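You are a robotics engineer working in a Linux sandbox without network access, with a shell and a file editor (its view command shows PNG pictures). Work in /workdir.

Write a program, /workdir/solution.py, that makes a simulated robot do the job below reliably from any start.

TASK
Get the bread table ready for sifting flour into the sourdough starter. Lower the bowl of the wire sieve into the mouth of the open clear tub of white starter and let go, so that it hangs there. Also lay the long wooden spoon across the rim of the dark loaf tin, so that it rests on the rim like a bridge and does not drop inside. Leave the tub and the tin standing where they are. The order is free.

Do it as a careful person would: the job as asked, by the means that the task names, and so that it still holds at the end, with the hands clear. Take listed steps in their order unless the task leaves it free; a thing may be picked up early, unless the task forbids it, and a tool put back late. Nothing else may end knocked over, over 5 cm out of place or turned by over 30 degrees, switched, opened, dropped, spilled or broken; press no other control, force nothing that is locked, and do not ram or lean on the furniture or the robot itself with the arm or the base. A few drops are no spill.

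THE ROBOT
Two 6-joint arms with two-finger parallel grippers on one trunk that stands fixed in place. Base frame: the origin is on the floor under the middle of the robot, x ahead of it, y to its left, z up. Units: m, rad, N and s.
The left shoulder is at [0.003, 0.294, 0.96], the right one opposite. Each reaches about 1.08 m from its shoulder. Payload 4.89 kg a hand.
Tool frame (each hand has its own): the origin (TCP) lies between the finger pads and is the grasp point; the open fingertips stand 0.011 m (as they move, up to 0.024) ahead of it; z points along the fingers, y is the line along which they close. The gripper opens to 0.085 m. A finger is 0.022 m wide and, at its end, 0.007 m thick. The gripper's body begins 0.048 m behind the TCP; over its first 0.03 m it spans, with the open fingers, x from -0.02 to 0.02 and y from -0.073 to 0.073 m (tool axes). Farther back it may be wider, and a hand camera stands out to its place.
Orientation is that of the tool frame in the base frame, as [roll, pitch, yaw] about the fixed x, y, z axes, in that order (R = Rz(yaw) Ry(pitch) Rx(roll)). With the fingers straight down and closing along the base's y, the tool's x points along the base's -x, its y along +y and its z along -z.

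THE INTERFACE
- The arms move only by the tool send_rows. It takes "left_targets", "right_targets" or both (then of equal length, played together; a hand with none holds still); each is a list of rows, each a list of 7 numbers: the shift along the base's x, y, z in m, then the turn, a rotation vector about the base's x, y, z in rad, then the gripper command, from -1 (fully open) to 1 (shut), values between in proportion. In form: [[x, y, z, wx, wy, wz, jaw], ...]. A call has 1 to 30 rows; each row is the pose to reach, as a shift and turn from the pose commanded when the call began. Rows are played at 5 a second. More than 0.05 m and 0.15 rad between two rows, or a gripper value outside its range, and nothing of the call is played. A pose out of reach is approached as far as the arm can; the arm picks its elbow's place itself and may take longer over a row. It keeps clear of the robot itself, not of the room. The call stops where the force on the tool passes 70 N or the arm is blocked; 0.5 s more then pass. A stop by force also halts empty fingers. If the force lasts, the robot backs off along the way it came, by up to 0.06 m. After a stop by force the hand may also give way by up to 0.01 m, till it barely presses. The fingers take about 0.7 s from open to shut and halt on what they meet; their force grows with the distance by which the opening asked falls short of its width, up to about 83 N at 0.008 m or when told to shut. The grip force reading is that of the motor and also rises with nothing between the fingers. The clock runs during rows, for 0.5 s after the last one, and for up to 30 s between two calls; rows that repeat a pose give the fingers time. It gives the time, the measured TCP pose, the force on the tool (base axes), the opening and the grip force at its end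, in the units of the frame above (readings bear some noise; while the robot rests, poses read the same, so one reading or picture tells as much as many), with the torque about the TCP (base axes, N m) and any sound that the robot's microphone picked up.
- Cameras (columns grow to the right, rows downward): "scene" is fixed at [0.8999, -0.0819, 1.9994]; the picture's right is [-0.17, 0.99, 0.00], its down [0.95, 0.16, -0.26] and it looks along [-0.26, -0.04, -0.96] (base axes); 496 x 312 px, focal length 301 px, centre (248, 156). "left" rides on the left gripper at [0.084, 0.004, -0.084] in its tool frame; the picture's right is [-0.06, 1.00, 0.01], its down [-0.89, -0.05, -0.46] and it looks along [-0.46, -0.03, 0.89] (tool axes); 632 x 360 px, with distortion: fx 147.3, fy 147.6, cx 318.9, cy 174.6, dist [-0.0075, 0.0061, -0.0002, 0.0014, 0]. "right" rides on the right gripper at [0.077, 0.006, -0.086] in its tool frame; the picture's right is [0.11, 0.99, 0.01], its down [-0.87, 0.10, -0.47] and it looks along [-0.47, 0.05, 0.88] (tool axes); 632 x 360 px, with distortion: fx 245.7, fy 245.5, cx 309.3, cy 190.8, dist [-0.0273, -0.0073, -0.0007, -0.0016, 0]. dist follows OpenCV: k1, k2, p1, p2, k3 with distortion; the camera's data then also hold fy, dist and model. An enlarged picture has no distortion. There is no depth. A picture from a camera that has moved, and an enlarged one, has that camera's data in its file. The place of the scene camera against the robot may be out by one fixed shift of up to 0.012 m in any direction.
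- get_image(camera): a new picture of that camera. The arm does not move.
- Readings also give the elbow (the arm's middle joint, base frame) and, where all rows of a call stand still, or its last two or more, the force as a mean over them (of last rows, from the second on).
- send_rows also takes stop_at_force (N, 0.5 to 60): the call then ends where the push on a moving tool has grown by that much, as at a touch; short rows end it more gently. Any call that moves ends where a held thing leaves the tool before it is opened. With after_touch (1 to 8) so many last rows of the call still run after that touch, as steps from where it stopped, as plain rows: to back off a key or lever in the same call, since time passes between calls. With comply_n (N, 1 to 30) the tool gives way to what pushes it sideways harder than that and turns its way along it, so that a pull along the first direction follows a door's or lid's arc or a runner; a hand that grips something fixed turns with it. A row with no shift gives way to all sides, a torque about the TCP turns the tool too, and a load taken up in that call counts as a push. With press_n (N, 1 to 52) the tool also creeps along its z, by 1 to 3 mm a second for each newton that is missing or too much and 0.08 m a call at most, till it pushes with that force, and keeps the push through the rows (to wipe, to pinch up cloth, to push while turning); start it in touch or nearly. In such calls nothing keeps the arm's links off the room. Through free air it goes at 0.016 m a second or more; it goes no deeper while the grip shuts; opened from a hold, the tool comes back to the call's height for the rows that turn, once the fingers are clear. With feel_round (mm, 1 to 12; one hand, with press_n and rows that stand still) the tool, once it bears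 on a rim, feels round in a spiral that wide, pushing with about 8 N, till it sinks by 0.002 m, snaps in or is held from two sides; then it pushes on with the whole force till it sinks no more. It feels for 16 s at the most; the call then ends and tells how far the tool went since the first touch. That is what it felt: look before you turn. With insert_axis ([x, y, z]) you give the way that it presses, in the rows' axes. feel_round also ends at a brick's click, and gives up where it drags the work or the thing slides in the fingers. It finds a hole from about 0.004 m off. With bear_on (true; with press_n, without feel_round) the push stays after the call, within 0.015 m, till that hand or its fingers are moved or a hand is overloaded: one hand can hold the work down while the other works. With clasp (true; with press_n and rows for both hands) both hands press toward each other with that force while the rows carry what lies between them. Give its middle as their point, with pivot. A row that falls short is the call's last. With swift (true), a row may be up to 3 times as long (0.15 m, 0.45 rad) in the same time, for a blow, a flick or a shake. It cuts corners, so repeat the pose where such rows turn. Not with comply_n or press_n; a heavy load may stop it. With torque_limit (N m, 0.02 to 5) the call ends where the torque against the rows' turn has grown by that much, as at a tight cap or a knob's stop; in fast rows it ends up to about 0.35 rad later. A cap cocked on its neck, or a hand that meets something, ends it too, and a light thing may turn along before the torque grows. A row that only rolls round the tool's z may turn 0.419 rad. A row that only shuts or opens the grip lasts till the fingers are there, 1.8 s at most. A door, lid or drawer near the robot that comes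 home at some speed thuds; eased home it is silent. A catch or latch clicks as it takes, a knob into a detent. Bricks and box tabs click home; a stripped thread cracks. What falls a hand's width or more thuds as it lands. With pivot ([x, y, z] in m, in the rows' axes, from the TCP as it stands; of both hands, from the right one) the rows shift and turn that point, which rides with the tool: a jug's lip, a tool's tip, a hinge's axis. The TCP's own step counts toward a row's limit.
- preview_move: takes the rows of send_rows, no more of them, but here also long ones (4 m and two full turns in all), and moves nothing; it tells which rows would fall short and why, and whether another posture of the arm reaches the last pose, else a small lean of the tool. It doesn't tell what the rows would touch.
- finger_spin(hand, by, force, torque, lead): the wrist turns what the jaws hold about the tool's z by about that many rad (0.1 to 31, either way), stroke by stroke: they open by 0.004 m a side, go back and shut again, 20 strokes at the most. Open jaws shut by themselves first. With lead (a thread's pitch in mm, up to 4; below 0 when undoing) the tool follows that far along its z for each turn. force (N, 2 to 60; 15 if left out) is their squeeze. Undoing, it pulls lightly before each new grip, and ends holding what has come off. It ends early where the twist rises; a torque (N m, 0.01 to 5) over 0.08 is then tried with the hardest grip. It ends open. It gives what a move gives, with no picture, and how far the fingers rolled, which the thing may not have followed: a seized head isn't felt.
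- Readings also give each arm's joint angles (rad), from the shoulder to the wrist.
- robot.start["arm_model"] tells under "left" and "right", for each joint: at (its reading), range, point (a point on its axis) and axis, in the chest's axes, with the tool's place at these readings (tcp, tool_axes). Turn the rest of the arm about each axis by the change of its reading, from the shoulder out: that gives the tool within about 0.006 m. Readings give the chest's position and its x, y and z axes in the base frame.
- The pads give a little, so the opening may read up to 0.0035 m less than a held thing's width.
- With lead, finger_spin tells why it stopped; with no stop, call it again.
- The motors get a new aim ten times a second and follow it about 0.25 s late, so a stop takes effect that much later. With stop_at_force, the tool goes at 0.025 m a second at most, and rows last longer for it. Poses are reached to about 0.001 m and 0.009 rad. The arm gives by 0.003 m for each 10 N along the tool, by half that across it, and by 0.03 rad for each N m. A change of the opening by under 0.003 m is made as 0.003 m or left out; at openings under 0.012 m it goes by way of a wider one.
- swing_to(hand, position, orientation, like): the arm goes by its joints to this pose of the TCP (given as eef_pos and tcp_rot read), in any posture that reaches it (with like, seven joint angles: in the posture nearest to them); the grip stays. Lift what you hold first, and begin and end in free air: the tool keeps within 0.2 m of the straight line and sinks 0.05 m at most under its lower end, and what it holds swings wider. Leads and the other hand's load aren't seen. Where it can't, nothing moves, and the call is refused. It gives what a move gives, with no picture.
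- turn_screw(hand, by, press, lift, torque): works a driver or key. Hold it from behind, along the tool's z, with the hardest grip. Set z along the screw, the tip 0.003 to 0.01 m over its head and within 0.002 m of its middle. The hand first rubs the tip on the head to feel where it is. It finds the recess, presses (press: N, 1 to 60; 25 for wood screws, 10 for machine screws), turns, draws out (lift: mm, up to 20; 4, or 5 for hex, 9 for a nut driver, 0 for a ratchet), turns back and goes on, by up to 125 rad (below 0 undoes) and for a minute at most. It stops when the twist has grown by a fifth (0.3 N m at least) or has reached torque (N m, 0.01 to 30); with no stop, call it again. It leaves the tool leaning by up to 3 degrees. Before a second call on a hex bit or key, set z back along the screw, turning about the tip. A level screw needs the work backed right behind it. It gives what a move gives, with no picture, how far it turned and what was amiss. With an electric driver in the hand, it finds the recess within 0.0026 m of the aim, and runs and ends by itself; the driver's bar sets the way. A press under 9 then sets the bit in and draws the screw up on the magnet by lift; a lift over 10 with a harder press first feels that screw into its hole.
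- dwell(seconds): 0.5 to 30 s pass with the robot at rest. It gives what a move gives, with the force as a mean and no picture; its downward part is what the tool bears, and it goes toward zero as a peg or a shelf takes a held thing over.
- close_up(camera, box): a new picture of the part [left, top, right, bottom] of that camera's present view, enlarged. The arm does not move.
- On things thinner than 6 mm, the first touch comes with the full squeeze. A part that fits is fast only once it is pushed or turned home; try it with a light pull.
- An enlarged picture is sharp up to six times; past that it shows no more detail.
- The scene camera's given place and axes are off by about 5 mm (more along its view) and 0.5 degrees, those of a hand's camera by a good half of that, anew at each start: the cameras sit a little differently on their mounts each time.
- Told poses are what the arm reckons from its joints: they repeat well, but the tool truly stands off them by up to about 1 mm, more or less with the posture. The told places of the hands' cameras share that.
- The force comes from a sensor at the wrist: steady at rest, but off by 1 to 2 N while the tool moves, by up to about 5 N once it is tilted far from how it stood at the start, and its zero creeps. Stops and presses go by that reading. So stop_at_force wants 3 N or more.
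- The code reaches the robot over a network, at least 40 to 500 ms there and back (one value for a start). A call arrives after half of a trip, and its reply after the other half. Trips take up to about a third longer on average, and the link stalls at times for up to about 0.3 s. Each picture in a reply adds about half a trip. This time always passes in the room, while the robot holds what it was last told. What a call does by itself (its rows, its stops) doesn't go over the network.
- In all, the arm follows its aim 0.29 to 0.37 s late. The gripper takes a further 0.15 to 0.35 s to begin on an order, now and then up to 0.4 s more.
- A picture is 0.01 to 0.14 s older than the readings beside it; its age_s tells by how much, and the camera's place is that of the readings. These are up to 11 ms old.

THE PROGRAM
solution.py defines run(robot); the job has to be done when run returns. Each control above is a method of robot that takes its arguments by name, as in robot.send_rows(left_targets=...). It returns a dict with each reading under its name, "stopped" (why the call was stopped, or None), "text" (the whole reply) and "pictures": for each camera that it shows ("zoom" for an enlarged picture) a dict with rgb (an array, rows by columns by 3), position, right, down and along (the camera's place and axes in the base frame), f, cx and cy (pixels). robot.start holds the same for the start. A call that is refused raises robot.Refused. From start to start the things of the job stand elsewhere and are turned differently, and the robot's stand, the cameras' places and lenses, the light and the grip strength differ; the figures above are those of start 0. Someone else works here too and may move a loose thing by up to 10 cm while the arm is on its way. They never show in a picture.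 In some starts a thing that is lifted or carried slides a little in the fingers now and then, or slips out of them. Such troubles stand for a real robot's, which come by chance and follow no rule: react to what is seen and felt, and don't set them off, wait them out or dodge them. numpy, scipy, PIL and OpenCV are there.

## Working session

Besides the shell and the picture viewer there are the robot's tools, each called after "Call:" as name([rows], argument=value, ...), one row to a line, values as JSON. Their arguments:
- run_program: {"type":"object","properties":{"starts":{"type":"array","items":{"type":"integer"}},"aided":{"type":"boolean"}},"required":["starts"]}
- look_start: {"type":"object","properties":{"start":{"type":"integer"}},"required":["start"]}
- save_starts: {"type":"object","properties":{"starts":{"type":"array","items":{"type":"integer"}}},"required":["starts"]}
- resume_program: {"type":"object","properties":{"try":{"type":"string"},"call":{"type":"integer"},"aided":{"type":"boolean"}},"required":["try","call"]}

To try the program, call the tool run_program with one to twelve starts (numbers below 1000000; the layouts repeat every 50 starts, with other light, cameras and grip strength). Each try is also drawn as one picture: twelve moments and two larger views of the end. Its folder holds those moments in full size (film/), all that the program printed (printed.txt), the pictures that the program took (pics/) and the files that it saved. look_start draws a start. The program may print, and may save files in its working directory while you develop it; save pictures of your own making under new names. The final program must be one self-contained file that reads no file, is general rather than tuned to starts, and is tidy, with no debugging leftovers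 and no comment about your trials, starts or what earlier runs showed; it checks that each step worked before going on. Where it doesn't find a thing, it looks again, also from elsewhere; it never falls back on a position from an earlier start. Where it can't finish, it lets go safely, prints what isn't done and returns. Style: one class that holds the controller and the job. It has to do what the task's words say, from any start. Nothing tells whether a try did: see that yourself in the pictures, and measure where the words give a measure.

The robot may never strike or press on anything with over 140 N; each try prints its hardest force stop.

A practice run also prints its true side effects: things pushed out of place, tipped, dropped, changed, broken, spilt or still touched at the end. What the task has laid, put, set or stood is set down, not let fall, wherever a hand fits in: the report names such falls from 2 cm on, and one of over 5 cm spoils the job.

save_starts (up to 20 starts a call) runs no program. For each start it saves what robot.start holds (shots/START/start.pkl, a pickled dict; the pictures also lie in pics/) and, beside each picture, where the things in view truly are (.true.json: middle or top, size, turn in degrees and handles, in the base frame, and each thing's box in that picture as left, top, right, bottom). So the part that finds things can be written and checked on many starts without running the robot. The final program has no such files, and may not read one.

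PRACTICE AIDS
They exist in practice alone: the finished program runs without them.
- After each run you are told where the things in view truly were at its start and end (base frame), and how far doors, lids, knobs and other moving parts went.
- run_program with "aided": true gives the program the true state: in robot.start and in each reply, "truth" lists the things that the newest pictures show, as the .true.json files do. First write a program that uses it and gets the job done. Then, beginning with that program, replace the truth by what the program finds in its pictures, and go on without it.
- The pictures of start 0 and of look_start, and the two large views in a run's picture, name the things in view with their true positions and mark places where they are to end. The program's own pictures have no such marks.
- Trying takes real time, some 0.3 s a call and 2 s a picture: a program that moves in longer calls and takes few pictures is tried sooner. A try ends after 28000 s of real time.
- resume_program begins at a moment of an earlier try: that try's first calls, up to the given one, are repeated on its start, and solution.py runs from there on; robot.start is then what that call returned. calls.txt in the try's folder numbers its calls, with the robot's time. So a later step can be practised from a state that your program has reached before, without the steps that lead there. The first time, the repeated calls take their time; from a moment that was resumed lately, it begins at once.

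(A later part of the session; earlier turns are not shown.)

Call:
run_program(starts=[72,74,75,76,77,78,79,80,81,82,83,84], aided=true)

```text
start 72: the program ran to its end; ended at 183 s after 107 calls; force stops 0; side effects: none; picture: runs/016_start72/film.png
truly, at the start (base frame, m): sieve middle [0.556, -0.088, 0.862], turned -141.0 degrees; starter tub middle [0.62, -0.352, 0.91], turned -56.0 degrees; wooden spoon middle [0.447, 0.08, 0.826], turned -146.0 degrees; loaf tin middle [0.785, -0.099, 0.853], turned -141.0 degrees
truly, at the end (base frame, m): sieve middle [0.57, -0.388, 0.981], turned -145.0 degrees; starter tub middle [0.62, -0.352, 0.91], turned -56.0 degrees; wooden spoon middle [0.784, -0.105, 0.895], turned -52.0 degrees; loaf tin middle [0.785, -0.099, 0.853], turned -141.0 degrees
truly, parts that move: can opener crank turns from 0 (shut) to 360 (open) degrees: 0 at the start, 0 to 0 on the way, 0 at the end; can opener post slides from 0 (shut) to 190 (open) mm: -0 at the start, -0 to -0 on the way, -0 at the end
Done: the sieve hanging in the starter tub. | Done: the spoon lying across the loaf tin. | END calls 107 clock 181.8 cpu 9 |

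start 74: the program ran to its end; ended at 543 s after 355 calls; force stops 0; side effects: none; picture: runs/016_start74/film.png
truly, at the start (base frame, m): sieve middle [0.486, -0.074, 0.848], turned -141.0 degrees; starter tub middle [0.565, -0.283, 0.895], turned -144.0 degrees; wooden spoon middle [0.437, 0.083, 0.811], turned -138.0 degrees; loaf tin middle [0.712, -0.086, 0.836], turned -141.0 degrees
truly, at the end (base frame, m): sieve middle [0.486, -0.074, 0.848], turned -141.0 degrees; starter tub middle [0.565, -0.283, 0.895], turned -144.0 degrees; wooden spoon middle [0.709, -0.086, 0.874], turned -52.0 degrees; loaf tin middle [0.711, -0.086, 0.836], turned -141.0 degrees
truly, parts that move: can opener crank turns from 0 (shut) to 360 (open) degrees: 0 at the start, 0 to 0 on the way, 0 at the end
Setback: the tub is nowhere to be seen | Setback: the tub is nowhere to be seen | Setback: the tub is nowhere to be seen | Setback: the tub is nowhere to be seen | Setback: the tub is nowhere to be seen | Setback: the tub is nowhere to be seen | NOT done: the sieve hanging in the starter tub. | Done: the spoon lying across the loaf tin. | END calls 355 clock 542.9 cpu 44 |

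start 75: the program ran to its end; ended at 137 s after 85 calls; force stops 0; side effects: none; picture: runs/016_start75/film.png
truly, at the start (base frame, m): sieve middle [0.585, -0.042, 0.935], turned -138.0 degrees; starter tub middle [0.667, -0.305, 0.988], turned -132.0 degrees; wooden spoon middle [0.488, 0.134, 0.895], turned 37.0 degrees; loaf tin middle [0.836, -0.039, 0.925], turned -138.0 degrees
truly, at the end (base frame, m): sieve middle [0.615, -0.26, 1.065], turned 138.0 degrees; starter tub middle [0.667, -0.305, 0.988], turned -132.0 degrees; wooden spoon middle [0.837, -0.037, 0.97], turned 132.0 degrees; loaf tin middle [0.836, -0.039, 0.925], turned -138.0 degrees
truly, parts that move: can opener crank turns from 0 (shut) to 360 (open) degrees: 0 at the start, 0 to 0 on the way, 0 at the end; can opener post slides from 0 (shut) to 209 (open) mm: -0 at the start, -0 to -0 on the way, -0 at the end
Done: the sieve hanging in the starter tub. | Done: the spoon lying across the loaf tin. | END calls 85 clock 136.5 cpu 8 |

start 76: the program ran to its end; ended at 164 s after 101 calls; force stops 0; side effects: none; picture: runs/016_start76/film.png
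truly, at the start (base frame, m): sieve middle [0.582, -0.052, 0.866], turned -136.0 degrees; starter tub middle [0.676, -0.279, 0.915], turned 119.0 degrees; wooden spoon middle [0.551, 0.197, 0.829], turned -146.0 degrees; loaf tin middle [0.812, -0.043, 0.854], turned -136.0 degrees
truly, at the end (base frame, m): sieve middle [0.619, -0.307, 0.985], turned -152.0 degrees; starter tub middle [0.676, -0.279, 0.915], turned 119.0 degrees; wooden spoon middle [0.81, -0.045, 0.893], turned 134.0 degrees; loaf tin middle [0.812, -0.044, 0.854], turned -136.0 degrees
truly, parts that move: can opener crank turns from 0 (shut) to 360 (open) degrees: 0 at the start, 0 to 0 on the way, 0 at the end; can opener post slides from 0 (shut) to 191 (open) mm: -0 at the start, -0 to -0 on the way, -0 at the end
Done: the sieve hanging in the starter tub. | Done: the spoon lying across the loaf tin. | END calls 101 clock 164.1 cpu 21 |

start 77: the program ran to its end; ended at 130 s after 81 calls; force stops 0; side effects: none; picture: runs/016_start77/film.png
truly, at the start (base frame, m): sieve middle [0.49, -0.009, 0.827], turned -137.0 degrees; starter tub middle [0.615, -0.312, 0.874], turned -149.0 degrees; wooden spoon middle [0.396, 0.105, 0.792], turned -137.0 degrees; loaf tin middle [0.712, -0.004, 0.817], turned -137.0 degrees
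truly, at the end (base frame, m): sieve middle [0.566, -0.346, 0.942], turned -149.0 degrees; starter tub middle [0.615, -0.312, 0.874], turned -149.0 degrees; wooden spoon middle [0.713, 0.002, 0.856], turned 133.0 degrees; loaf tin middle [0.712, -0.004, 0.817], turned -137.0 degrees
truly, parts that move: can opener crank turns from 0 (shut) to 360 (open) degrees: 0 at the start, 0 to 0 on the way, 0 at the end; can opener post slides from 0 (shut) to 185 (open) mm: -0 at the start, -0 to -0 on the way, -0 at the end
Done: the sieve hanging in the starter tub. | Done: the spoon lying across the loaf tin. | END calls 81 clock 128.9 cpu 7 |

start 78: the program ran to its end; ended at 144 s after 86 calls; force stops 0; side effects: none; picture: runs/016_start78/film.png
truly, at the start (base frame, m): sieve middle [0.563, 0.012, 0.836], turned -131.0 degrees; starter tub middle [0.704, -0.194, 0.883], turned 146.0 degrees; wooden spoon middle [0.456, 0.173, 0.8], turned 23.0 degrees; loaf tin middle [0.785, 0.04, 0.824], turned -131.0 degrees
truly, at the end (base frame, m): sieve middle [0.653, -0.16, 0.952], turned 147.0 degrees; starter tub middle [0.704, -0.194, 0.883], turned 146.0 degrees; wooden spoon middle [0.786, 0.041, 0.862], turned -42.0 degrees; loaf tin middle [0.785, 0.04, 0.824], turned -131.0 degrees
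truly, parts that move: can opener crank turns from 0 (shut) to 360 (open) degrees: 0 at the start, 0 to 0 on the way, 0 at the end; can opener post slides from 0 (shut) to 186 (open) mm: -0 at the start, -0 to -0 on the way, -0 at the end
Done: the sieve hanging in the starter tub. | Done: the spoon lying across the loaf tin. | END calls 86 clock 143.7 cpu 7 |

start 79: the program ran to its end; ended at 176 s after 102 calls; force stops 0; side effects: none; picture: runs/016_start79/film.png
truly, at the start (base frame, m): sieve middle [0.451, 0.0, 0.96], turned -136.0 degrees; starter tub middle [0.65, -0.23, 1.014], turned -160.0 degrees; wooden spoon middle [0.384, 0.2, 0.919], turned -134.0 degrees; loaf tin middle [0.81, 0.026, 0.946], turned -135.0 degrees
truly, at the end (base frame, m): sieve middle [0.587, -0.254, 1.092], turned -161.0 degrees; starter tub middle [0.651, -0.23, 1.014], turned -160.0 degrees; wooden spoon middle [0.814, 0.019, 0.987], turned -45.0 degrees; loaf tin middle [0.81, 0.026, 0.946], turned -135.0 degrees
truly, parts that move: can opener crank turns from 0 (shut) to 360 (open) degrees: 0 at the start, 0 to 0 on the way, 0 at the end; can opener post slides from 0 (shut) to 211 (open) mm: -0 at the start, -0 to -0 on the way, -0 at the end
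Done: the sieve hanging in the starter tub. | Done: the spoon lying across the loaf tin. | END calls 102 clock 175.8 cpu 21 |

start 80: the program ran to its end; ended at 132 s after 82 calls; force stops 0; side effects: none; picture: runs/016_start80/film.png
truly, at the start (base frame, m): sieve middle [0.453, 0.007, 0.956], turned -128.0 degrees; starter tub middle [0.635, -0.252, 1.009], turned 139.0 degrees; wooden spoon middle [0.417, 0.216, 0.916], turned 55.0 degrees; loaf tin middle [0.804, 0.033, 0.947], turned -120.0 degrees
truly, at the end (base frame, m): sieve middle [0.587, -0.209, 1.087], turned 138.0 degrees; starter tub middle [0.637, -0.254, 1.009], turned 139.0 degrees; wooden spoon middle [0.804, 0.036, 0.993], turned 150.0 degrees; loaf tin middle [0.804, 0.033, 0.947], turned -120.0 degrees
truly, parts that move: can opener crank turns from 0 (shut) to 360 (open) degrees: 0 at the start, 0 to 0 on the way, 0 at the end; can opener post slides from 0 (shut) to 210 (open) mm: -0 at the start, -0 to -0 on the way, -0 at the end
Done: the sieve hanging in the starter tub. | Done: the spoon lying across the loaf tin. | END calls 82 clock 131.8 cpu 8 |

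start 81: the program ran to its end; ended at 119 s after 81 calls; force stops 0; side effects: none; picture: runs/016_start81/film.png
truly, at the start (base frame, m): sieve middle [0.509, 0.022, 0.948], turned -133.0 degrees; starter tub middle [0.627, -0.257, 1.001], turned 49.0 degrees; wooden spoon middle [0.353, 0.16, 0.907], turned 50.0 degrees; loaf tin middle [0.807, 0.032, 0.935], turned 53.0 degrees
truly, at the end (base frame, m): sieve middle [0.682, -0.301, 1.079], turned -40.0 degrees; starter tub middle [0.627, -0.257, 1.001], turned 49.0 degrees; wooden spoon middle [0.807, 0.034, 0.978], turned 143.0 degrees; loaf tin middle [0.807, 0.032, 0.935], turned 53.0 degrees
truly, parts that move: can opener crank turns from 0 (shut) to 360 (open) degrees: 0 at the start, 0 to 0 on the way, 0 at the end; can opener post slides from 0 (shut) to 210 (open) mm: -0 at the start, -0 to -0 on the way, -0 at the end
Done: the sieve hanging in the starter tub. | Done: the spoon lying across the loaf tin. | END calls 81 clock 118.7 cpu 10 |

start 82: the program ran to its end; ended at 167 s after 99 calls; force stops 0; side effects: none; picture: runs/016_start82/film.png
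truly, at the start (base frame, m): sieve middle [0.573, 0.062, 0.858], turned -129.0 degrees; starter tub middle [0.688, -0.206, 0.907], turned 139.0 degrees; wooden spoon middle [0.392, 0.106, 0.821], turned 55.0 degrees; loaf tin middle [0.8, 0.098, 0.845], turned -129.0 degrees; lid middle [0.653, 0.29, 0.899], turned -37.0 degrees; honey jar middle [0.653, 0.29, 0.858], turned -37.0 degrees; salt shaker middle [0.553, 0.381, 0.859], turned -85.0 degrees
truly, at the end (base frame, m): sieve middle [0.649, -0.257, 0.977], turned -131.0 degrees; starter tub middle [0.688, -0.206, 0.907], turned 139.0 degrees; wooden spoon middle [0.802, 0.104, 0.882], turned 141.0 degrees; loaf tin middle [0.8, 0.098, 0.845], turned -129.0 degrees; salt shaker middle [0.553, 0.381, 0.859], turned -85.0 degrees
truly, parts that move: can opener crank turns from 0 (shut) to 360 (open) degrees: 0 at the start, 0 to 0 on the way, 0 at the end; can opener post slides from 0 (shut) to 191 (open) mm: -0 at the start, -0 to -0 on the way, -0 at the end
Done: the sieve hanging in the starter tub. | Done: the spoon lying across the loaf tin. | END calls 99 clock 166.5 cpu 8 |

start 83: the program ran to its end; ended at 150 s after 91 calls; force stops 0; side effects: none; picture: runs/016_start83/film.png
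truly, at the start (base frame, m): sieve middle [0.544, -0.1, 0.84], turned 40.0 degrees; starter tub middle [0.648, -0.342, 0.887], turned 130.0 degrees; wooden spoon middle [0.546, 0.153, 0.805], turned -140.0 degrees; loaf tin middle [0.787, -0.114, 0.831], turned -141.0 degrees
truly, at the end (base frame, m): sieve middle [0.608, -0.295, 0.955], turned 130.0 degrees; starter tub middle [0.648, -0.342, 0.887], turned 130.0 degrees; wooden spoon middle [0.783, -0.115, 0.871], turned 128.0 degrees; loaf tin middle [0.787, -0.115, 0.831], turned -141.0 degrees
truly, parts that move: can opener crank turns from 0 (shut) to 360 (open) degrees: 0 at the start, 0 to 0 on the way, 0 at the end; can opener post slides from 0 (shut) to 184 (open) mm: -0 at the start, -0 to -0 on the way, -0 at the end
Done: the sieve hanging in the starter tub. | Done: the spoon lying across the loaf tin. | END calls 91 clock 149.1 cpu 10 |

start 84: the program ran to its end; ended at 162 s after 85 calls; force stops 0; side effects: none; picture: runs/016_start84/film.png
truly, at the start (base frame, m): sieve middle [0.588, -0.091, 0.961], turned -137.0 degrees; starter tub middle [0.66, -0.366, 1.015], turned 107.0 degrees; wooden spoon middle [0.48, 0.127, 0.921], turned 51.0 degrees; loaf tin middle [0.842, -0.085, 0.952], turned -137.0 degrees
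truly, at the end (base frame, m): sieve middle [0.591, -0.384, 1.093], turned -164.0 degrees; starter tub middle [0.659, -0.366, 1.015], turned 107.0 degrees; wooden spoon middle [0.844, -0.086, 0.999], turned 132.0 degrees; loaf tin middle [0.842, -0.085, 0.952], turned -137.0 degrees
truly, parts that move: can opener crank turns from 0 (shut) to 360 (open) degrees: 0 at the start, 0 to 0 on the way, 0 at the end; can opener post slides from 0 (shut) to 211 (open) mm: -0 at the start, -0 to -0 on the way, -0 at the end
Done: the sieve hanging in the starter tub. | Done: the spoon lying across the loaf tin. | END calls 85 clock 160.5 cpu 8 |
```

```bash
cd /workdir && cat runs/016_start74/log.txt | head -60 && ls runs/016_start74 && export OMP_NUM_THREADS=1 && python dev/stats.py 016
```

```text
[11] survey table 0.795 err -9 sieve 9 tub 14 spoon 12 tin 8 (5s)
[15] measure right tub share 0.28 p [ 0.591 -0.293  0.905] rpy [ 0  0 35] size 1.20 ERR [ 26 -10 -81] 32% (0s)
[26] measure right tub share 0.31 p [ 0.587 -0.294  0.911] rpy [ 0  0 36] size 1.18 ERR [ 22 -11 -75] 31% (0s)
[31] measure left tub share 0.00 p [0.756 0.464 0.995] rpy [ 0  0 42] size 1.02 ERR [191 747   9] 12% (1s)
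[38] measure right tub share 0.28 p [ 0.729 -0.133  0.952] rpy [   0    0 -139] size 1.01 ERR [164 150 -34] 12% (0s)
[42] measure right tub share 0.34 p [ 0.632 -0.438  1.036] rpy [ 0  0 41] size 0.82 ERR [  67 -155   50] -9% (1s)
[49] measure left tub share 0.00 p [0.64  0.476 0.995] rpy [  0   0 127] size 0.89 ERR [ 75 759   9] -2% (1s)
[54] measure right tub share 0.14 p [0.438 0.007 1.06 ] rpy [   0    0 -142] size 1.04 ERR [-127  290   74] 14% (1s)
Setback: the tub is nowhere to be seen
[58] measure right tub share 0.31 p [ 0.587 -0.294  0.912] rpy [ 0  0 36] size 1.18 ERR [ 22 -11 -74] 30% (0s)
[69] measure right tub share 0.27 p [ 0.594 -0.293  0.905] rpy [ 0  0 32] size 1.21 ERR [ 29 -10 -81] 33% (0s)
[74] measure left tub share 0.00 p [0.756 0.464 0.995] rpy [ 0  0 42] size 1.02 ERR [191 747   9] 12% (1s)
[81] measure right tub share 0.00 p [ 0.564 -0.288  0.995] rpy [ 0  0 37] size 0.95 ERR [-1 -5  9] 5% (0s)
[85] measure right tub share 0.39 p [ 0.742 -0.121  0.944] rpy [   0    0 -141] size 1.06 ERR [177 162 -42] 17% (0s)
[93] measure right tub share 0.15 p [0.437 0.007 1.059] rpy [   0    0 -142] size 1.04 ERR [-128  290   73] 15% (1s)
[98] measure left tub share 0.00 p [0.64  0.476 0.995] rpy [  0   0 127] size 0.89 ERR [ 75 759   9] -2% (1s)
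Setback: the tub is nowhere to be seen
[103] measure right tub share 0.40 p [ 0.592 -0.296  0.913] rpy [ 0  0 35] size 1.16 ERR [ 27 -13 -73] 27% (0s)
[114] measure right tub share 0.31 p [ 0.53  -0.278  1.04 ] rpy [ 0  0 36] size 0.87 ERR [-35   5  54] -4% (0s)
[119] measure left tub share 0.00 p [0.756 0.464 0.995] rpy [ 0  0 42] size 1.02 ERR [191 747   9] 12% (1s)
[126] measure right tub share 0.31 p [ 0.723 -0.141  0.967] rpy [ 0  0 40] size 0.99 ERR [158 142 -19] 10% (0s)
[130] measure right tub share 0.33 p [ 0.633 -0.439  1.033] rpy [ 0  0 40] size 0.84 ERR [  68 -156   47] -8% (1s)
[137] measure left tub share 0.00 p [0.64  0.476 0.995] rpy [  0   0 127] size 0.89 ERR [ 75 759   9] -2% (0s)
[142] measure right tub share 0.30 p [0.559 0.045 1.016] rpy [   0    0 -140] size 0.97 ERR [ -6 328  30] 7% (0s)
Setback: the tub is nowhere to be seen
[146] measure right tub share 0.39 p [ 0.591 -0.296  0.915] rpy [ 0  0 35] size 1.15 ERR [ 26 -13 -71] 27% (0s)
[157] measure right tub share 0.28 p [ 0.592 -0.293  0.904] rpy [ 0  0 35] size 1.21 ERR [ 27 -10 -82] 33% (0s)
[162] measure left tub share 0.00 p [0.756 0.464 0.995] rpy [ 0  0 42] size 1.02 ERR [191 747   9] 12% (1s)
[169] measure right tub share 0.30 p [ 0.723 -0.141  0.968] rpy [ 0  0 40] size 0.99 ERR [158 142 -18] 9% (0s)
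[173] measure right tub share 0.25 p [ 0.649 -0.43   0.98 ] rpy [ 0  0 39] size 1.00 ERR [  84 -147   -6] 11% (1s)
[181] measure right tub share 0.26 p [0.524 0.452 0.881] rpy [   0    0 -141] size 1.08 ERR [ -41  735 -105] 19% (0s)
[186] measure left tub share 0.00 p [0.636 0.472 0.995] rpy [  0   0 -48] size 0.89 ERR [ 71 755   9] -2% (0s)
Setback: the tub is nowhere to be seen
[191] measure right tub share 0.35 p [ 0.595 -0.298  0.908] rpy [ 0  0 35] size 1.18 ERR [ 30 -15 -78] 30% (0s)
[202] measure right tub share 0.00 p [ 0.56  -0.292  0.995] rpy [ 0  0 37] size 0.95 ERR [-5 -9  9] 5% (0s)
[207] measure left tub share 0.00 p [0.756 0.464 0.995] rpy [ 0  0 42] size 1.02 ERR [191 747   9] 12% (1s)
[214] measure right tub share 0.38 p [ 0.731 -0.132  0.943] rpy [   0    0 -140] size 1.08 ERR [166 151 -43] 19% (0s)
[218] measure right tub share 0.39 p [ 0.555 -0.285  0.991] rpy [ 0  0 37] size 0.95 ERR [-10  -2   5] 5% (1s)
[226] measure right tub share 0.32 p [0.489 0.356 1.057] rpy [   0    0 -141] size 0.89 ERR [-76 639  71] -2% (0s)
[230] measure right tub share 0.16 p [0.437 0.007 1.059] rpy [   0    0 -142] size 1.04 ERR [-128  290   73] 14% (1s)
Setback: the tub is nowhere to be seen
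[234] measure right tub share 0.31 p [ 0.586 -0.295  0.908] rpy [ 0  0 37] size 1.21 ERR [ 21 -12 -78] 33% (0s)
[245] measure right tub share 0.41 p [ 0.563 -0.288  0.971] rpy [ 0  0 38] size 1.03 ERR [ -2  -5 -15] 13% (0s)
[250] measure left tub share 0.00 p [0.756 0.464 0.995] rpy [ 0  0 42] size 1.02 ERR [191 747   9] 12% (1s)
[257] measure right tub share 0.30 p [ 0.73  -0.133  0.948] rpy [   0    0 -138] size 1.03 ERR [165 150 -38] 14% (0s)
[261] measure right tub share 0.26 p [ 0.649 -0.43   0.981] rpy [ 0  0 39] size 1.00 ERR [  84 -147   -5] 10% (1s)
[269] measure right tub share 0.14 p [0.437 0.007 1.058] rpy [   0    0 -142] size 1.05 ERR [-128  290   72] 15% (1s)
[274] measure left tub share 0.00 p [0.64  0.476 0.995] rpy [  0   0 127] size 0.89 ERR [ 75 759   9] -2% (0s)
Setback: the tub is nowhere to be seen
[279] measure right tub share 0.30 p [ 0.594 -0.293  0.905] rpy [ 0  0 33] size 1.21 ERR [ 29 -10 -81] 34% (0s)
[290] measure right tub share 0.67 p [ 0.562 -0.286  0.99 ] rpy [ 0  0 36] size 0.91 ERR [-3 -3  4] 1% (0s)
[294] measure right sieve share 0.98 p [ 0.53  -0.042  0.885] rpy [  -1    6 -141] size 0.91 ERR [-1 -5  4] -0% (0s)
[300] measure left tin share 1.00 p [ 0.71  -0.085  0.869] rpy [   0    0 -141] size 0.91 ERR [-2  1  2] -0% (0s)
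[305] measure left spoon share 0.97 p [0.438 0.085 0.809] rpy [   0    0 -139] size 0.92 ERR [ 1  2 -1] 1% (0s)
[305] plan left along[0.042] side[3.142] lean[0] seat[0.    1.571] (1s)
[309] grip 0.043 -> 0.0436 0.0 (0s)
[310] glance left spoon share 1.00 p [0.439 0.084 0.809] rpy [   0    1 -138] size 0.92 ERR [ 2  1 -1] 1% (0s)
[312] feel True short 27 (0s)
[314] glance left spoon share 0.22 p [0.438 0.09  0.809] rpy [   0    1 -139] size 0.92 ERR [74 42 -1] 1% (0s)
[315] grip 0.043 -> 0.0436 0.1 (0s)
calls.txt
film
film.png
find015.jpg
find015.pkl
find026.jpg
find026.pkl
find031.jpg
find031.pkl
find038.jpg
find038.pkl
find042.jpg
find042.pkl
find049.jpg
find049.pkl
find054.jpg
find054.pkl
find058.jpg
find058.pkl
find069.jpg
find069.pkl
find074.jpg
find074.pkl
find081.jpg
find081.pkl
find085.jpg
find085.pkl
find093.jpg
find093.pkl
find098.jpg
find098.pkl
find103.jpg
find103.pkl
find114.jpg
find114.pkl
find119.jpg
find119.pkl
find126.jpg
find126.pkl
find130.jpg
find130.pkl
find137.jpg
find137.pkl
find142.jpg
find142.pkl
find146.jpg
find146.pkl
find157.jpg
find157.pkl
find162.jpg
find162.pkl
find169.jpg
find169.pkl
find173.jpg
find173.pkl
find181.jpg
find181.pkl
find186.jpg
find186.pkl
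find191.jpg
find191.pkl
find202.jpg
find202.pkl
find207.jpg
find207.pkl
find214.jpg
find214.pkl
find218.jpg
find218.pkl
find226.jpg
find226.pkl
find230.jpg
find230.pkl
find234.jpg
find234.pkl
find245.jpg
find245.pkl
find250.jpg
find250.pkl
find257.jpg
find257.pkl
find261.jpg
find261.pkl
find269.jpg
find269.pkl
find274.jpg
find274.pkl
find279.jpg
find279.pkl
find290.jpg
find290.pkl
find294.jpg
find294.pkl
find300.jpg
find300.pkl
find305.jpg
find305.pkl
find310.jpg
find310.pkl
find314.jpg
find314.pkl
find322.jpg
find322.pkl
find328.jpg
find328.pkl
find333.jpg
find333.pkl
find337.jpg
find337.pkl
find342.jpg
find342.pkl
find343.jpg
find343.pkl
find353.jpg
find353.pkl
find355.jpg
find355.pkl
log.txt
pics
plan305.pkl
plan328.pkl
printed.txt
solution.py
sieve glance hand held 11 med 0.97 low [(0.95, '016:77/34'), (0.95, '016:84/33'), (0.96, '016:72/33')] maxxy 8 016:76/54 z 10.0 20.0
sieve glance hand pick 26 med 0.98 low [(0.19, '016:76/27'), (0.26, '016:82/24'), (0.38, '016:83/23')] maxxy 58 016:76/27 z -8.0 62.0
sieve glance scene post 11 med 0.98 low [(0.94, '016:79/101'), (0.95, '016:81/80'), (0.95, '016:84/84')] maxxy 20 016:72/106 z 0.0 17.0
sieve measure hand pick 5 med 0.94 low [(0.87, '016:76/35'), (0.94, '016:76/39'), (0.94, '016:82/32')] maxxy 12 016:82/32 z 56.0 60.0
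sieve measure hand post 11 med 0.93 low [(0.79, '016:79/45'), (0.84, '016:76/64'), (0.88, '016:81/44')] maxxy 8 016:78/45 z 7.0 20.0
sieve measure hand pre 12 med 0.96 low [(0.91, '016:79/19'), (0.92, '016:76/19'), (0.92, '016:81/19')] maxxy 5 016:80/19 z -5.0 4.0
spoon glance hand held 12 med 1.0 low [(0.86, '016:74/343'), (1.0, '016:72/94'), (1.0, '016:75/73')] maxxy 9 016:81/69 z -8.0 8.0
spoon glance hand pick 29 med 1.0 low [(0.06, '016:79/60'), (0.15, '016:72/65'), (0.22, '016:74/314')] maxxy 100 016:72/65 z -9.0 8.0
spoon glance scene post 12 med 0.96 low [(0.83, '016:81/81'), (0.83, '016:84/85'), (0.88, '016:80/82')] maxxy 18 016:72/107 z -14.0 9.0
spoon measure hand pick 6 med 0.99 low [(0.98, '016:79/74'), (0.99, '016:72/73'), (0.99, '016:72/79')] maxxy 5 016:72/73 z 0.0 6.0
spoon measure hand post 12 med 0.94 low [(0.81, '016:76/98'), (0.84, '016:81/78'), (0.87, '016:84/82')] maxxy 10 016:81/78 z -6.0 8.0
spoon measure hand pre 12 med 0.98 low [(0.97, '016:74/305'), (0.98, '016:72/56'), (0.98, '016:75/58')] maxxy 6 016:81/54 z -8.0 7.0
tin glance hand held 12 med 0.88 low [(0.83, '016:83/78'), (0.84, '016:76/88'), (0.85, '016:75/72')] maxxy 6 016:81/68 z -5.0 9.0
tin measure hand pre 12 med 1.0 low [(1.0, '016:72/50'), (1.0, '016:74/300'), (1.0, '016:75/52')] maxxy 6 016:81/49 z -5.0 10.0
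tub glance hand held 11 med 0.7 low [(0.56, '016:78/33'), (0.65, '016:77/32'), (0.68, '016:79/32')] maxxy 4 016:82/49 z -5.0 5.0
tub glance scene held 8 med 0.75 low [(0.57, '016:78/34'), (0.59, '016:81/33'), (0.66, '016:80/34')] maxxy 14 016:77/33 z -11.0 6.0
tub measure hand pre 55 med 0.3 low [(0.0, '016:74/31'), (0.0, '016:74/49'), (0.0, '016:74/74')] maxxy 771 016:74/31 z -105.0 74.0
[]
```

```bash
cd /workdir && sed -n 1,480p dev/main.py
```

```text
"""Hangs the sieve in the starter tub and lays the wooden spoon across the loaf tin.

Things are found by their outlines: roughly by the scene camera, then closely from two places by
a hand camera. Each way is first tried on the arm's model, and things are set down by touch.
"""
from collections import Counter, namedtuple
from contextlib import suppress
from itertools import combinations, product
from operator import itemgetter

import cv2
import numpy as np
from scipy import fft, ndimage
from scipy.spatial.transform import Rotation

Pose = namedtuple("Pose", "p R size", defaults=[1.0])  # place, axes, factor on the nominal size
View = namedtuple("View", "matrix eye f log free")  # pinhole picture; free marks usable pixels
Outline = namedtuple("Outline", "points normals half colour")
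Match = namedtuple("Match", "pose share")  # share: how much of the visible outline was seen
Job = namedtuple("Job", "words thing holder hands grips sides opening widths belly seats")

UP = np.array([0.0, 0.0, 1.0])
WORK_MIDDLE, WORK_RADIUS = (0.62, 0.0), 0.5  # the area in front of the robot that is searched
CRUISE = (0.27, 0.21, 0.155)  # heights over the table at which a hand and its load may cross it
HOVER = 0.08  # height over a grasp from which the hand goes straight down
FULLY_OPEN = 0.085
SEEN = 0.62  # share of an outline from which a thing counts as seen
ATTEMPTS = 6

# Balls (x, y, z, radius) in the tool frame that cover fingers, body, camera and wrist.
HAND_BALLS = np.array(
    [(0, side * y, z, radius) for side in (-1, 1)
     for y, z, radius in ((0.025, 0.012, 0.008), (0.032, -0.02, 0.015), (0.045, -0.06, 0.025))]
    + [(0, 0, -0.1, 0.045), (0.085, 0, -0.095, 0.035), (0, 0, -0.18, 0.06)])


# ---------------------------------------------------------------- geometry

def unit(v):
    return v / np.linalg.norm(v, axis=-1, keepdims=True)


def turn(vector):
    return cv2.Rodrigues(np.asarray(vector, float))[0]


def turn_between(start, end):
    return Rotation.from_matrix(end @ start.T).as_rotvec()


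def level(yaw):
    return turn(yaw * UP)


def yaw_of(pose):
    return np.arctan2(pose.R[1, 0], pose.R[0, 0])


def placed(pose, points):
    """Base-frame places of points that are given in a thing's own frame."""
    return pose.p + pose.size * np.asarray(points, float) @ pose.R.T


def shifted(pose, shift):
    return pose._replace(p=pose.p + shift)


def raised(pose, height):
    return shifted(pose, height * UP)


def compose(outer, inner):
    return Pose(outer.p + outer.R @ inner.p, outer.R @ inner.R, inner.size)


def inverse(pose):
    return Pose(-pose.R.T @ pose.p, pose.R.T)


def distance(a, b):
    return np.linalg.norm(a.p - b.p)


def angle_between(a, b):
    return np.linalg.norm(turn_between(a.R, b.R))


def unrolled(pose):
    """The pose, turned about its x axis until its y axis lies level."""
    return pose._replace(R=level(yaw_of(pose)) @ turn([0, -np.arcsin(pose.R[2, 0]), 0]))


def downward(yaw, lean=0.0):
    """Tool axes with the fingers down, leaning toward yaw; the camera is on the side away from it."""
    return level(yaw) @ turn([0, np.pi - lean, 0])


def placed_balls(pose, balls):
    return np.c_[placed(pose, balls[:, :3]), balls[:, 3]]


def path(start, goal, pace=0.035, long_way=False):
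    """Poses along a straight line; long_way takes the turn about the vertical the other way round."""
    _, _, z, w = Rotation.from_matrix(goal.R @ start.R.T).as_quat()
    spin = np.angle((w + 1j * z) ** 2)
    tilt = turn_between(start.R, level(-spin) @ goal.R)
    if long_way and abs(spin) > 0.1:
        spin -= np.copysign(2 * np.pi, spin)
    steps = 1 + int(max(distance(start, goal) / pace, (abs(spin) + np.linalg.norm(tilt)) / 0.13))
    return [Pose(start.p + t * (goal.p - start.p), level(t * spin) @ turn(t * tilt) @ start.R)
            for t in np.arange(1, steps + 1) / steps]


# ---------------------------------------------------------------- the things and the jobs

def oval(half_x, half_y, z=0.0, x=0.0, power=2.0, span=np.pi):
    """Anticlockwise superellipse; a high power makes it a rounded square."""
    angle = np.linspace(-span, span, 241)
    c, s = np.cos(angle), np.sin(angle)
    radius = (np.abs(c) ** power + np.abs(s) ** power) ** (-1 / power)
    return np.c_[x + half_x * radius * c, half_y * radius * s, np.full(len(c), z)]


def oblong(half_x, half_y, corner, z=0.0, x=0.0):
    """Anticlockwise rectangle with round corners."""
    angle = np.radians(np.arange(5, 366, 10))
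    arc = np.c_[np.cos(angle), np.sin(angle), 0 * angle]
    return [x, 0, z] + corner * arc + np.sign(arc) * [half_x - corner, half_y - corner, 0]


def mirrored(side):
    """A line on one side of the x axis, continued back along the other."""
    return np.array([(x, y, 0.0) for x, y in side] + [(x, -y, 0.0) for x, y in side[::-1]])


def outline(colour, *strokes):
    """Samples strokes (line, half width) evenly. A stroke without width is an edge.

    colour turns log R, G and B into a tone in which the thing is light; None stands for shiny
    wire, which may be lighter or darker than what lies behind it.
    """
    columns = []
    for line, half in strokes:
        run = np.r_[0, np.cumsum(np.linalg.norm(np.diff(line, axis=0), axis=1))]
        marks = np.linspace(0, run[-1], int(run[-1] / 0.005) + 1)
        knots = np.column_stack([np.interp(marks, run, axis) for axis in np.transpose(line)])
        normals = unit(np.cross(np.diff(knots, axis=0), UP))
        columns.append(((knots[1:] + knots[:-1]) / 2, normals, np.full(len(normals), half)))
    return Outline(*map(np.concatenate, zip(*columns)), colour)


# Origins: the middle of the sieve's ring, of the tub's and tin's rim, and of the spoon.
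# x points to the sieve's handle, a tab of the tub, the spoon's head, and along the tin.
OUTLINES = {
    "sieve": outline(
        None,
        (oval(0.0905, 0.0905), 0.0022),
        (mirrored([(0.095, 0.0185), (0.1235, 0.0092), (0.232, 0.0128), (0.2405, 0.009), (0.244, 0.003)]), 0.0017),
        (mirrored([(-0.094, 0.016), (-0.1085, 0.0135), (-0.1135, 0.007)]), 0.0017)),
    "tub": outline(
        lambda r, g, b: 2 * b - r,
        (oval(0.079, 0.079, z=-0.11, power=6), 0),
        (oval(0.094, 0.094, power=6), 0),
        (oblong(0.0075, 0.046, 0.001, z=-0.031, x=0.1), 0),
        (oblong(0.0075, 0.046, 0.001, z=-0.031, x=-0.1), 0)),
    "spoon": outline(
        lambda r, g, b: -np.abs(2 * r - 1.3 * g - 0.7 * b - 1),
        ([(-0.139, 0, 0), (0.062, 0, 0)], 0.0054),
        (oval(0.0415, 0.0243, x=0.108, z=0.004, span=2.85), 0),
        (oval(-0.007, -0.0056, x=-0.14, span=1.7), 0)),
    "tin": outline(
        lambda r, g, b: 1.7 * b - 1.2 * r - 0.6 * g,
        (oblong(0.1235, 0.064, 0.016, z=-0.003), 0)),
}

# How each thing may lie, the usual way first: its origin's height over the table, its roll and pitch.
HEIGHTS = {"sieve": (0.082, 0.18, 0.01), "tub": (0.2,), "spoon": (0.007, 0.065), "tin": (0.069,)}
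TILTS = {"sieve": ((0, 0), (0, 0.3), (0, -0.3), (0.3, 0), (-0.3, 0)), "tub": ((0, 0),),
         "spoon": ((0, 0), (0, 0.25), (0, -0.25)), "tin": ((0, 0),)}

# hands, grips, sides: the choices of hand, of place along the handle and of the hand's yaw on it,
# the better ones first. On the better side the camera looks at the bowl or head.
# opening: of the fingers round the handle; widths: between which they stop on it.
# belly: how far the thing reaches below its origin.
# seats: where it may rest on the holder, as (shift along the holder's x, yaw, cost).
JOBS = (
    Job("the sieve hanging in the starter tub", "sieve", "tub", hands=("right", "left"),
        grips=(0.147, 0.175, 0.205), sides=(0, np.pi), opening=0.054, widths=(0.015, 0.036), belly=0.088,
        seats=[(0, quarter * np.pi / 2, 0) for quarter in range(4)]),
    Job("the spoon lying across the loaf tin", "spoon", "tin", hands=("left", "right"),
        grips=(0.02, -0.01, 0.042, -0.04), sides=(np.pi, 0), opening=0.043, widths=(0.005, 0.018), belly=0.007,
        seats=[(shift, side * np.pi / 2 + skew, 20 * abs(shift) + 4 * abs(skew)) for shift, side, skew
               in product((0, -0.03, 0.03, -0.055, 0.055), (-1, 1), (0, -0.22, 0.22, -0.44, 0.44))]),
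)


# ---------------------------------------------------------------- vision

def make_view(picture):
    rgb, f = picture["rgb"], picture["f"]
    lens = np.array([[f, 0, picture["cx"] - 0.5], [0, picture.get("fy", f), picture["cy"] - 0.5], [0, 0, 1]])
    free = np.ones(rgb.shape[:2], np.uint8)
    if picture.get("dist") is not None:
        rgb, free = (cv2.undistort(image, lens, np.asarray(picture["dist"], float)) for image in (rgb, free))
    axes, eye = np.array([picture[key] for key in ("right", "down", "along")]), np.array(picture["position"])
    free = cv2.erode(free, np.ones((5, 5), np.uint8), borderValue=0)
    return View(lens @ np.c_[axes, -axes @ eye], eye, f, np.log(rgb.astype(np.float32) + 15), free)


def project(view, points):
    """Pixels and depths of base-frame points."""
    ray = points @ view.matrix[:, :3].T + view.matrix[:, 3]
    depth = np.maximum(ray[..., 2], 1e-3)
    return ray[..., :2] / depth[..., None], depth


def sample(image, pixels):
    return ndimage.map_coordinates(image, [pixels[..., 1], pixels[..., 0]], order=1, mode="nearest")


def flatten(view, image, corner, cell, count):
    """An image of the view, laid on a level grid indexed [x, y] that begins at corner."""
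    grid = np.array([[0, cell, corner[0]], [cell, 0, corner[1]], [0, 0, corner[2]], [0, 0, 1]])
    return cv2.warpPerspective(image, view.matrix @ grid, (count, count), borderMode=cv2.BORDER_REPLICATE,
                               flags=cv2.WARP_INVERSE_MAP | cv2.INTER_LINEAR)


def blur(image, sigma):
    return cv2.GaussianBlur(image, (0, 0), sigma)


def tone(view, colour):
    return colour(*cv2.split(view.log)) if colour else view.log.mean(axis=2)


def table_height(views):
    """The level on which the views, pair by pair, agree best about the edges that they show."""
    tones = [blur(tone(view, lambda r, g, b: 2 * g - b), 0.8) for view in views]

    def agreement(z):
        grid = ([WORK_MIDDLE[0] - 0.55, WORK_MIDDLE[1] - 0.55, z], 0.005, 220)
        maps = [(np.array(np.gradient(blur(flatten(view, image, *grid), 1.5))), flatten(view, view.free, *grid))
                for view, image in zip(views, tones)]
        total = 0.0
        for (a, a_seen), (b, b_seen) in combinations(maps, 2):
            a, b = a * (a_seen & b_seen), b * (a_seen & b_seen)
            total += (a * b).sum() / (np.linalg.norm(a) * np.linalg.norm(b) + 1e-9)
        return total

    return max(np.arange(0.65, 1.05, 0.005), key=agreement)


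def edge_field(views, colour, corner, cell, count):
    """Directions of the edges on a level grid, as complex numbers of size 0 to 1."""
    total, cover = np.zeros((count, count), np.complex64), np.zeros((count, count), np.float32)
    fine = cell / 3
    for view in views:
        pixels = fine * view.f / abs(view.eye[2] - corner[2])
        flat = flatten(view, blur(tone(view, colour), max(0.5, pixels / 2)), corner, fine, 3 * count)
        gx, gy = np.gradient(flat, np.float32(fine))
        if colour:
            real, imag = blur(gx, 2.4), blur(gy, 2.4)
            strength = np.hypot(real, imag) + 12
        else:
            real, imag = blur(gx * gx - gy * gy, 2.4), blur(2 * gx * gy, 2.4)
            strength = blur(gx * gx + gy * gy, 2.4) + 30 ** 2
        seen = flatten(view, view.free, corner, cell, count)
        total += seen * ((real + 1j * imag) / strength)[::3, ::3]
        cover += seen
    return total / np.maximum(cover, 1)


def search(views, shape, guess, radius, sizes, swing=np.pi, cell=0.003, keep=1):
    """Slides and turns the outline about the guess; gives the best distinct places."""
    extent = max(sizes) * np.linalg.norm(shape.points[:, :2], axis=1).max()
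    count = fft.next_fast_len(int(2 * (radius + extent) / cell) + 4)
    corner = guess.p - [count // 2 * cell, count // 2 * cell, 0]
    heights = np.round((placed(guess, shape.points) - guess.p)[:, 2] / 0.012) * 0.012
    layers = [(heights == z, fft.fft2(edge_field(views, shape.colour, corner + z * UP, cell, count)))
              for z in np.unique(heights)]
    trials = [Pose(np.zeros(3), level(yaw) @ guess.R, size) for size in sizes
              for yaw in np.linspace(-swing, swing, 2 * int(swing * extent / (3 * cell)) + 1)]
    best, which = np.full((count, count), -1.0), np.zeros((count, count), int)
    for index, trial in enumerate(trials):
        cells = np.round(placed(trial, shape.points)[:, :2] / cell).astype(int)
        normals = shape.normals @ trial.R.T
        inward = -(normals[:, 0] + 1j * normals[:, 1])
        across = np.round(normals[:, :2] * shape.half[:, None] / cell).astype(int)
        spectrum = 0
        for chosen, field in layers:
            stamp = np.zeros((count, count), np.complex64)
            if shape.colour:
                bar = chosen & (shape.half > 0)
                stamp[tuple((cells + across)[chosen].T)] = inward[chosen]
                stamp[tuple((cells - across)[bar].T)] = -inward[bar]
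            else:
                stamp[tuple(cells[chosen].T)] = inward[chosen] ** 2
            spectrum = spectrum + field * np.conj(fft.fft2(stamp))
        score = fft.ifft2(spectrum).real / (len(cells) + (np.count_nonzero(shape.half) if shape.colour else 0))
        which[score > best] = index
        best = np.maximum(best, score)
    places = corner + cell * np.dstack([*np.indices(best.shape), np.zeros(best.shape)])
    best[np.linalg.norm(places - guess.p, axis=2) > radius] = -1
    found = []
    for _ in range(keep):
        peak = np.unravel_index(best.argmax(), best.shape)
        found.append(Match(trials[which[peak]]._replace(p=places[peak]), best[peak]))
        best[np.linalg.norm(places - places[peak], axis=2) < 0.05] = -1
    return found


def image_normals(view, shape, pose):
    """Pixels of the outline, its normals in the picture, and pixels per metre."""
    pixels, depth = project(view, placed(pose, shape.points))
    along = unit(project(view, placed(pose, shape.points + 1e-3 * np.cross(UP, shape.normals)))[0] - pixels + 1e-9)
    normals = along[:, ::-1] * [1, -1]
    outward = project(view, placed(pose, shape.points + 1e-3 * shape.normals))[0] - pixels
    return pixels, normals * np.sign((normals * outward).sum(1))[:, None], view.f / depth


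def trace(view, image, shape, pose, window):
    """Seeks each point of the outline along its normal: offsets (m), strengths, visibility."""
    pixels, normals, scale = image_normals(view, shape, pose)
    step = 0.0004
    offsets = step * np.arange(-int((2.5 * window + 0.008) / step), int((2.5 * window + 0.008) / step) + 1)
    across = normals * scale[:, None]
    lines = pixels[:, None] + offsets[:, None] * across[:, None]
    along = (across[:, ::-1] * [1, -1])[:, None]
    profile = np.mean([sample(image, lines + t * along) for t in np.linspace(-0.002, 0.002, 5)], axis=0)
    drop = -ndimage.gaussian_filter1d(profile, 2.0 if shape.colour else 1.2, axis=1, order=1) / step
    half = np.round(shape.half * pose.size / step).astype(int)[:, None]
    outer, inner = (np.take_along_axis(drop, np.clip(np.arange(len(offsets)) + side, 0, len(offsets) - 1), 1)
                    for side in (half, -half))
    if shape.colour:
        response = np.maximum(np.where(half > 0, np.minimum(outer, -inner), outer), 0) / 25
    else:
        response = np.sqrt(np.abs(outer * inner)) / 50
    response = response / (1 + response)
    peak = (response ** 2 * np.exp(-0.5 * (offsets / window) ** 2)).argmax(1)
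    return offsets[peak], response[np.arange(len(peak)), peak], sample(view.free, pixels) > 0


def fit(views, shape, guess, freedom, windows=(0.008, 0.006, 0.004, 0.003, 0.002, 0.002), slack=0.001):
    """Draws the outline onto the edges in all views.

    freedom tells how far the pose may leave the guess: shifts along and turns about the thing's
    own axes, then its size. Each view may also be out of place by about slack.
    """
    def pose_at(x, index=None):
        offset = 0 if index is None else x[7 + 3 * index:10 + 3 * index]
        return Pose(guess.p + guess.R @ x[:3] + offset, guess.R @ turn(x[3:6]), guess.size * (1 + x[6]))

    images = [blur(tone(view, shape.colour), max(0.5, 0.0004 * view.f / np.linalg.norm(view.eye - guess.p)))
              for view in views]
    prior = 1 / np.maximum(np.r_[freedom, [slack] * 3 * len(views)], 1e-6) ** 2
    x = np.zeros(len(prior))
    for window in windows:
        rows, gaps, weights, visible = [], [], [], []
        for index, (view, image) in enumerate(zip(views, images)):
            pixels, normals, scale = image_normals(view, shape, pose_at(x, index))
            gap, strength, seen = trace(view, image, shape, pose_at(x, index), window)
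            moved = [project(view, placed(pose_at(x + dx, index), shape.points))[0] for dx in 1e-5 * np.eye(len(x))]
            rows.append((((np.array(moved) - pixels) * normals).sum(2) / scale / 1e-5).T)
            gaps.append(gap)
            weights.append(strength * seen)
            visible.append(seen)
        rows, gaps, weights, visible = map(np.concatenate, (rows, gaps, weights, visible))
        change = np.zeros(len(x))
        for spread in (window, window / 2, window / 3, window / 3):
            pull = weights ** 2 / (1 + ((gaps - rows @ change) / spread) ** 2) ** 2 / 0.002 ** 2
            change = np.linalg.solve((rows.T * pull) @ rows + np.diag(prior), rows.T @ (pull * gaps) - prior * x)
        x += change
    hit = (np.abs(gaps - rows @ change) < 0.0012) & (weights > 0.4)
    return Match(pose_at(x), hit.sum() / max(visible.sum(), 12))


def triangulate(views, points):
    """Where the rays from each view through its point meet."""
    rays = [unit(point - view.eye) for view, point in zip(views, points)]
    planes = [np.eye(3) - np.outer(ray, ray) for ray in rays]
    return np.linalg.solve(sum(planes), sum(plane @ view.eye for plane, view in zip(planes, views)))


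def rough_pose(views, shape, guess, radius):
    """The best place within the radius. Two views also tell the thing's height and size."""
    if len(views) == 1:
        return search(views, shape, guess, radius, [guess.size], swing=0.2)[0].pose
    sizes = guess.size * np.linspace(0.84, 1.16, 9)
    poses = [search([view], shape, guess, radius, sizes, swing=0.25)[0].pose for view in views]
    place, eye = triangulate(views, [pose.p for pose in poses]), views[0].eye
    return Pose(place, poses[0].R, poses[0].size * np.linalg.norm(place - eye) / np.linalg.norm(poses[0].p - eye))


def find(views, name, guess, radii, pinch=None):
    """Seeks a thing near the guess, and otherwise tilted or farther off while the match is poor.

    A held thing can only slide through and tip about the fingers, at pinch along its x axis.
    """
    origin = np.array([pinch or 0, 0, 0])
    shape = OUTLINES[name]._replace(points=OUTLINES[name].points - origin)
    guess = guess._replace(p=placed(guess, origin))
    leeway = 0.15 if len(TILTS[name]) > 1 else 0
    freedom = [0.02, 0.02, 0.02 if pinch is None else 0.001, leeway, leeway, 0.1, 0.05 if len(views) > 1 else 0]
    best = Match(guess, 0.0)
    tilts = TILTS[name] if len(views) > 1 or pinch is not None else TILTS[name][:1]
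    for tilt, radius in product(tilts, radii):
        start = guess._replace(R=guess.R @ turn([*tilt, 0]))
        match = fit(views, shape, rough_pose(views, shape, start, radius) if radius else start, freedom)
        if match.share > best.share + 0.04 and 0.78 < match.pose.size < 1.25:
            best = match
        if best.share > 0.86:
            break
    pose = best.pose._replace(p=placed(best.pose, -origin))
    return Match(unrolled(pose) if name == "spoon" else pose, best.share)  # its handle is round


def paint(mask, view, points, value):
    """Fills the pixels that the convex hull of the points covers."""
    cv2.fillConvexPoly(mask, cv2.convexHull(project(view, points)[0].astype(np.int32)), value)


def hide_gripper(view, tool, width):
    """Marks the pixels that the hand's own fingers and body cover."""
    finger = [(0.012, width / 2 - 0.007, 0.024), (0.012, width / 2 + 0.013, 0.024),
              (0.02, width / 2 - 0.007, -0.06), (0.02, 0.08, -0.06), (0.02, width / 2 + 0.035, -0.02)]
    parts = [[(sx * x, side * y, z) for x, y, z in finger for sx in (-1, 1)] for side in (-1, 1)]
    parts.append([(x, y, z) for x in (-0.03, 0.03) for y in (-0.05, 0.05) for z in (-0.06, -0.075)])
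    for part in parts:
        paint(view.free, view, placed(tool, part), 0)


def clutter_mask(view, things, table):
    """Pixels (0 to 1) where something unknown stands on the table; the flat red lid doesn't count."""
    r, g, b = cv2.split(blur(view.log, 1))
    hues = np.dstack([3 * (r - g), g - b, g / 2])
    known, among, top = np.zeros((3, *r.shape), np.uint8)
    outlines = [placed(pose, OUTLINES[name].points) for name, pose in things.items()]
    paint(among, view, np.vstack(outlines), 1)
    for points in outlines:
        paint(known, view, np.r_[points, points * [1, 1, 0] + table * UP], 1)
    unlike = np.linalg.norm(hues - np.median(hues[among > known], axis=0), axis=2)
    patches = ndimage.label(ndimage.binary_erosion((unlike < 0.35) > known, iterations=3))[0]
    wood = patches == np.bincount(patches[patches > 0], minlength=1).argmax()
    cv2.fillConvexPoly(top, cv2.convexHull(cv2.findNonZero(wood.astype(np.uint8))), 1)
    harmless = ndimage.binary_dilation(known | (r - g > 0.7), iterations=3)
    return blur(((top > harmless) & (unlike > 0.22)).astype(np.float32), 3)


# ---------------------------------------------------------------- the arms' model

def forward(arm, joints):
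    """The tool's pose, and for each joint a point on its axis and that axis."""
    link, points, axes = Pose(arm["chest"], np.eye(3)), [], []
    for point, axis, angle in zip(arm["point"], arm["axis"], joints - arm["at"]):
        points.append(link.p + link.R @ point)
        axes.append(link.R @ axis)
        bend = turn(angle * axis)
        link = compose(link, Pose(point - bend @ point, bend))
    return compose(link, Pose(arm["tcp"], arm["tool_axes"].T)), np.array(points), np.array(axes)


def solve(arm, joints, goal, spare):
    """Joint angles near the given ones that reach the goal with room to spare (rad), or None."""
    low, high = arm["range"].T
    for _ in range(25):
        tool, points, axes = forward(arm, joints)
        error = np.r_[goal.p - tool.p, turn_between(tool.R, goal.R)]
        if np.abs(error).max() < 1e-3:
            room = np.minimum(joints - low, high - joints)
            return joints if np.all(room >= spare * np.array([1, 1, 0, 1, 1, 1, 0.4])) else None
        jacobian = np.c_[np.cross(axes, tool.p - points), axes].T
        step = jacobian.T @ np.linalg.solve(jacobian @ jacobian.T + 1e-4 * np.eye(6), error)
        joints = joints + step * min(1, 0.4 / np.abs(step).max())
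        joints = np.r_[np.clip(joints, low, high)[:-1], np.angle(np.exp(1j * joints[-1]))]
    return None


def arm_balls(arm, joints):
    """Balls that cover the upper arm, the forearm and the wrist."""
    _, points, axes = forward(arm, joints)
```

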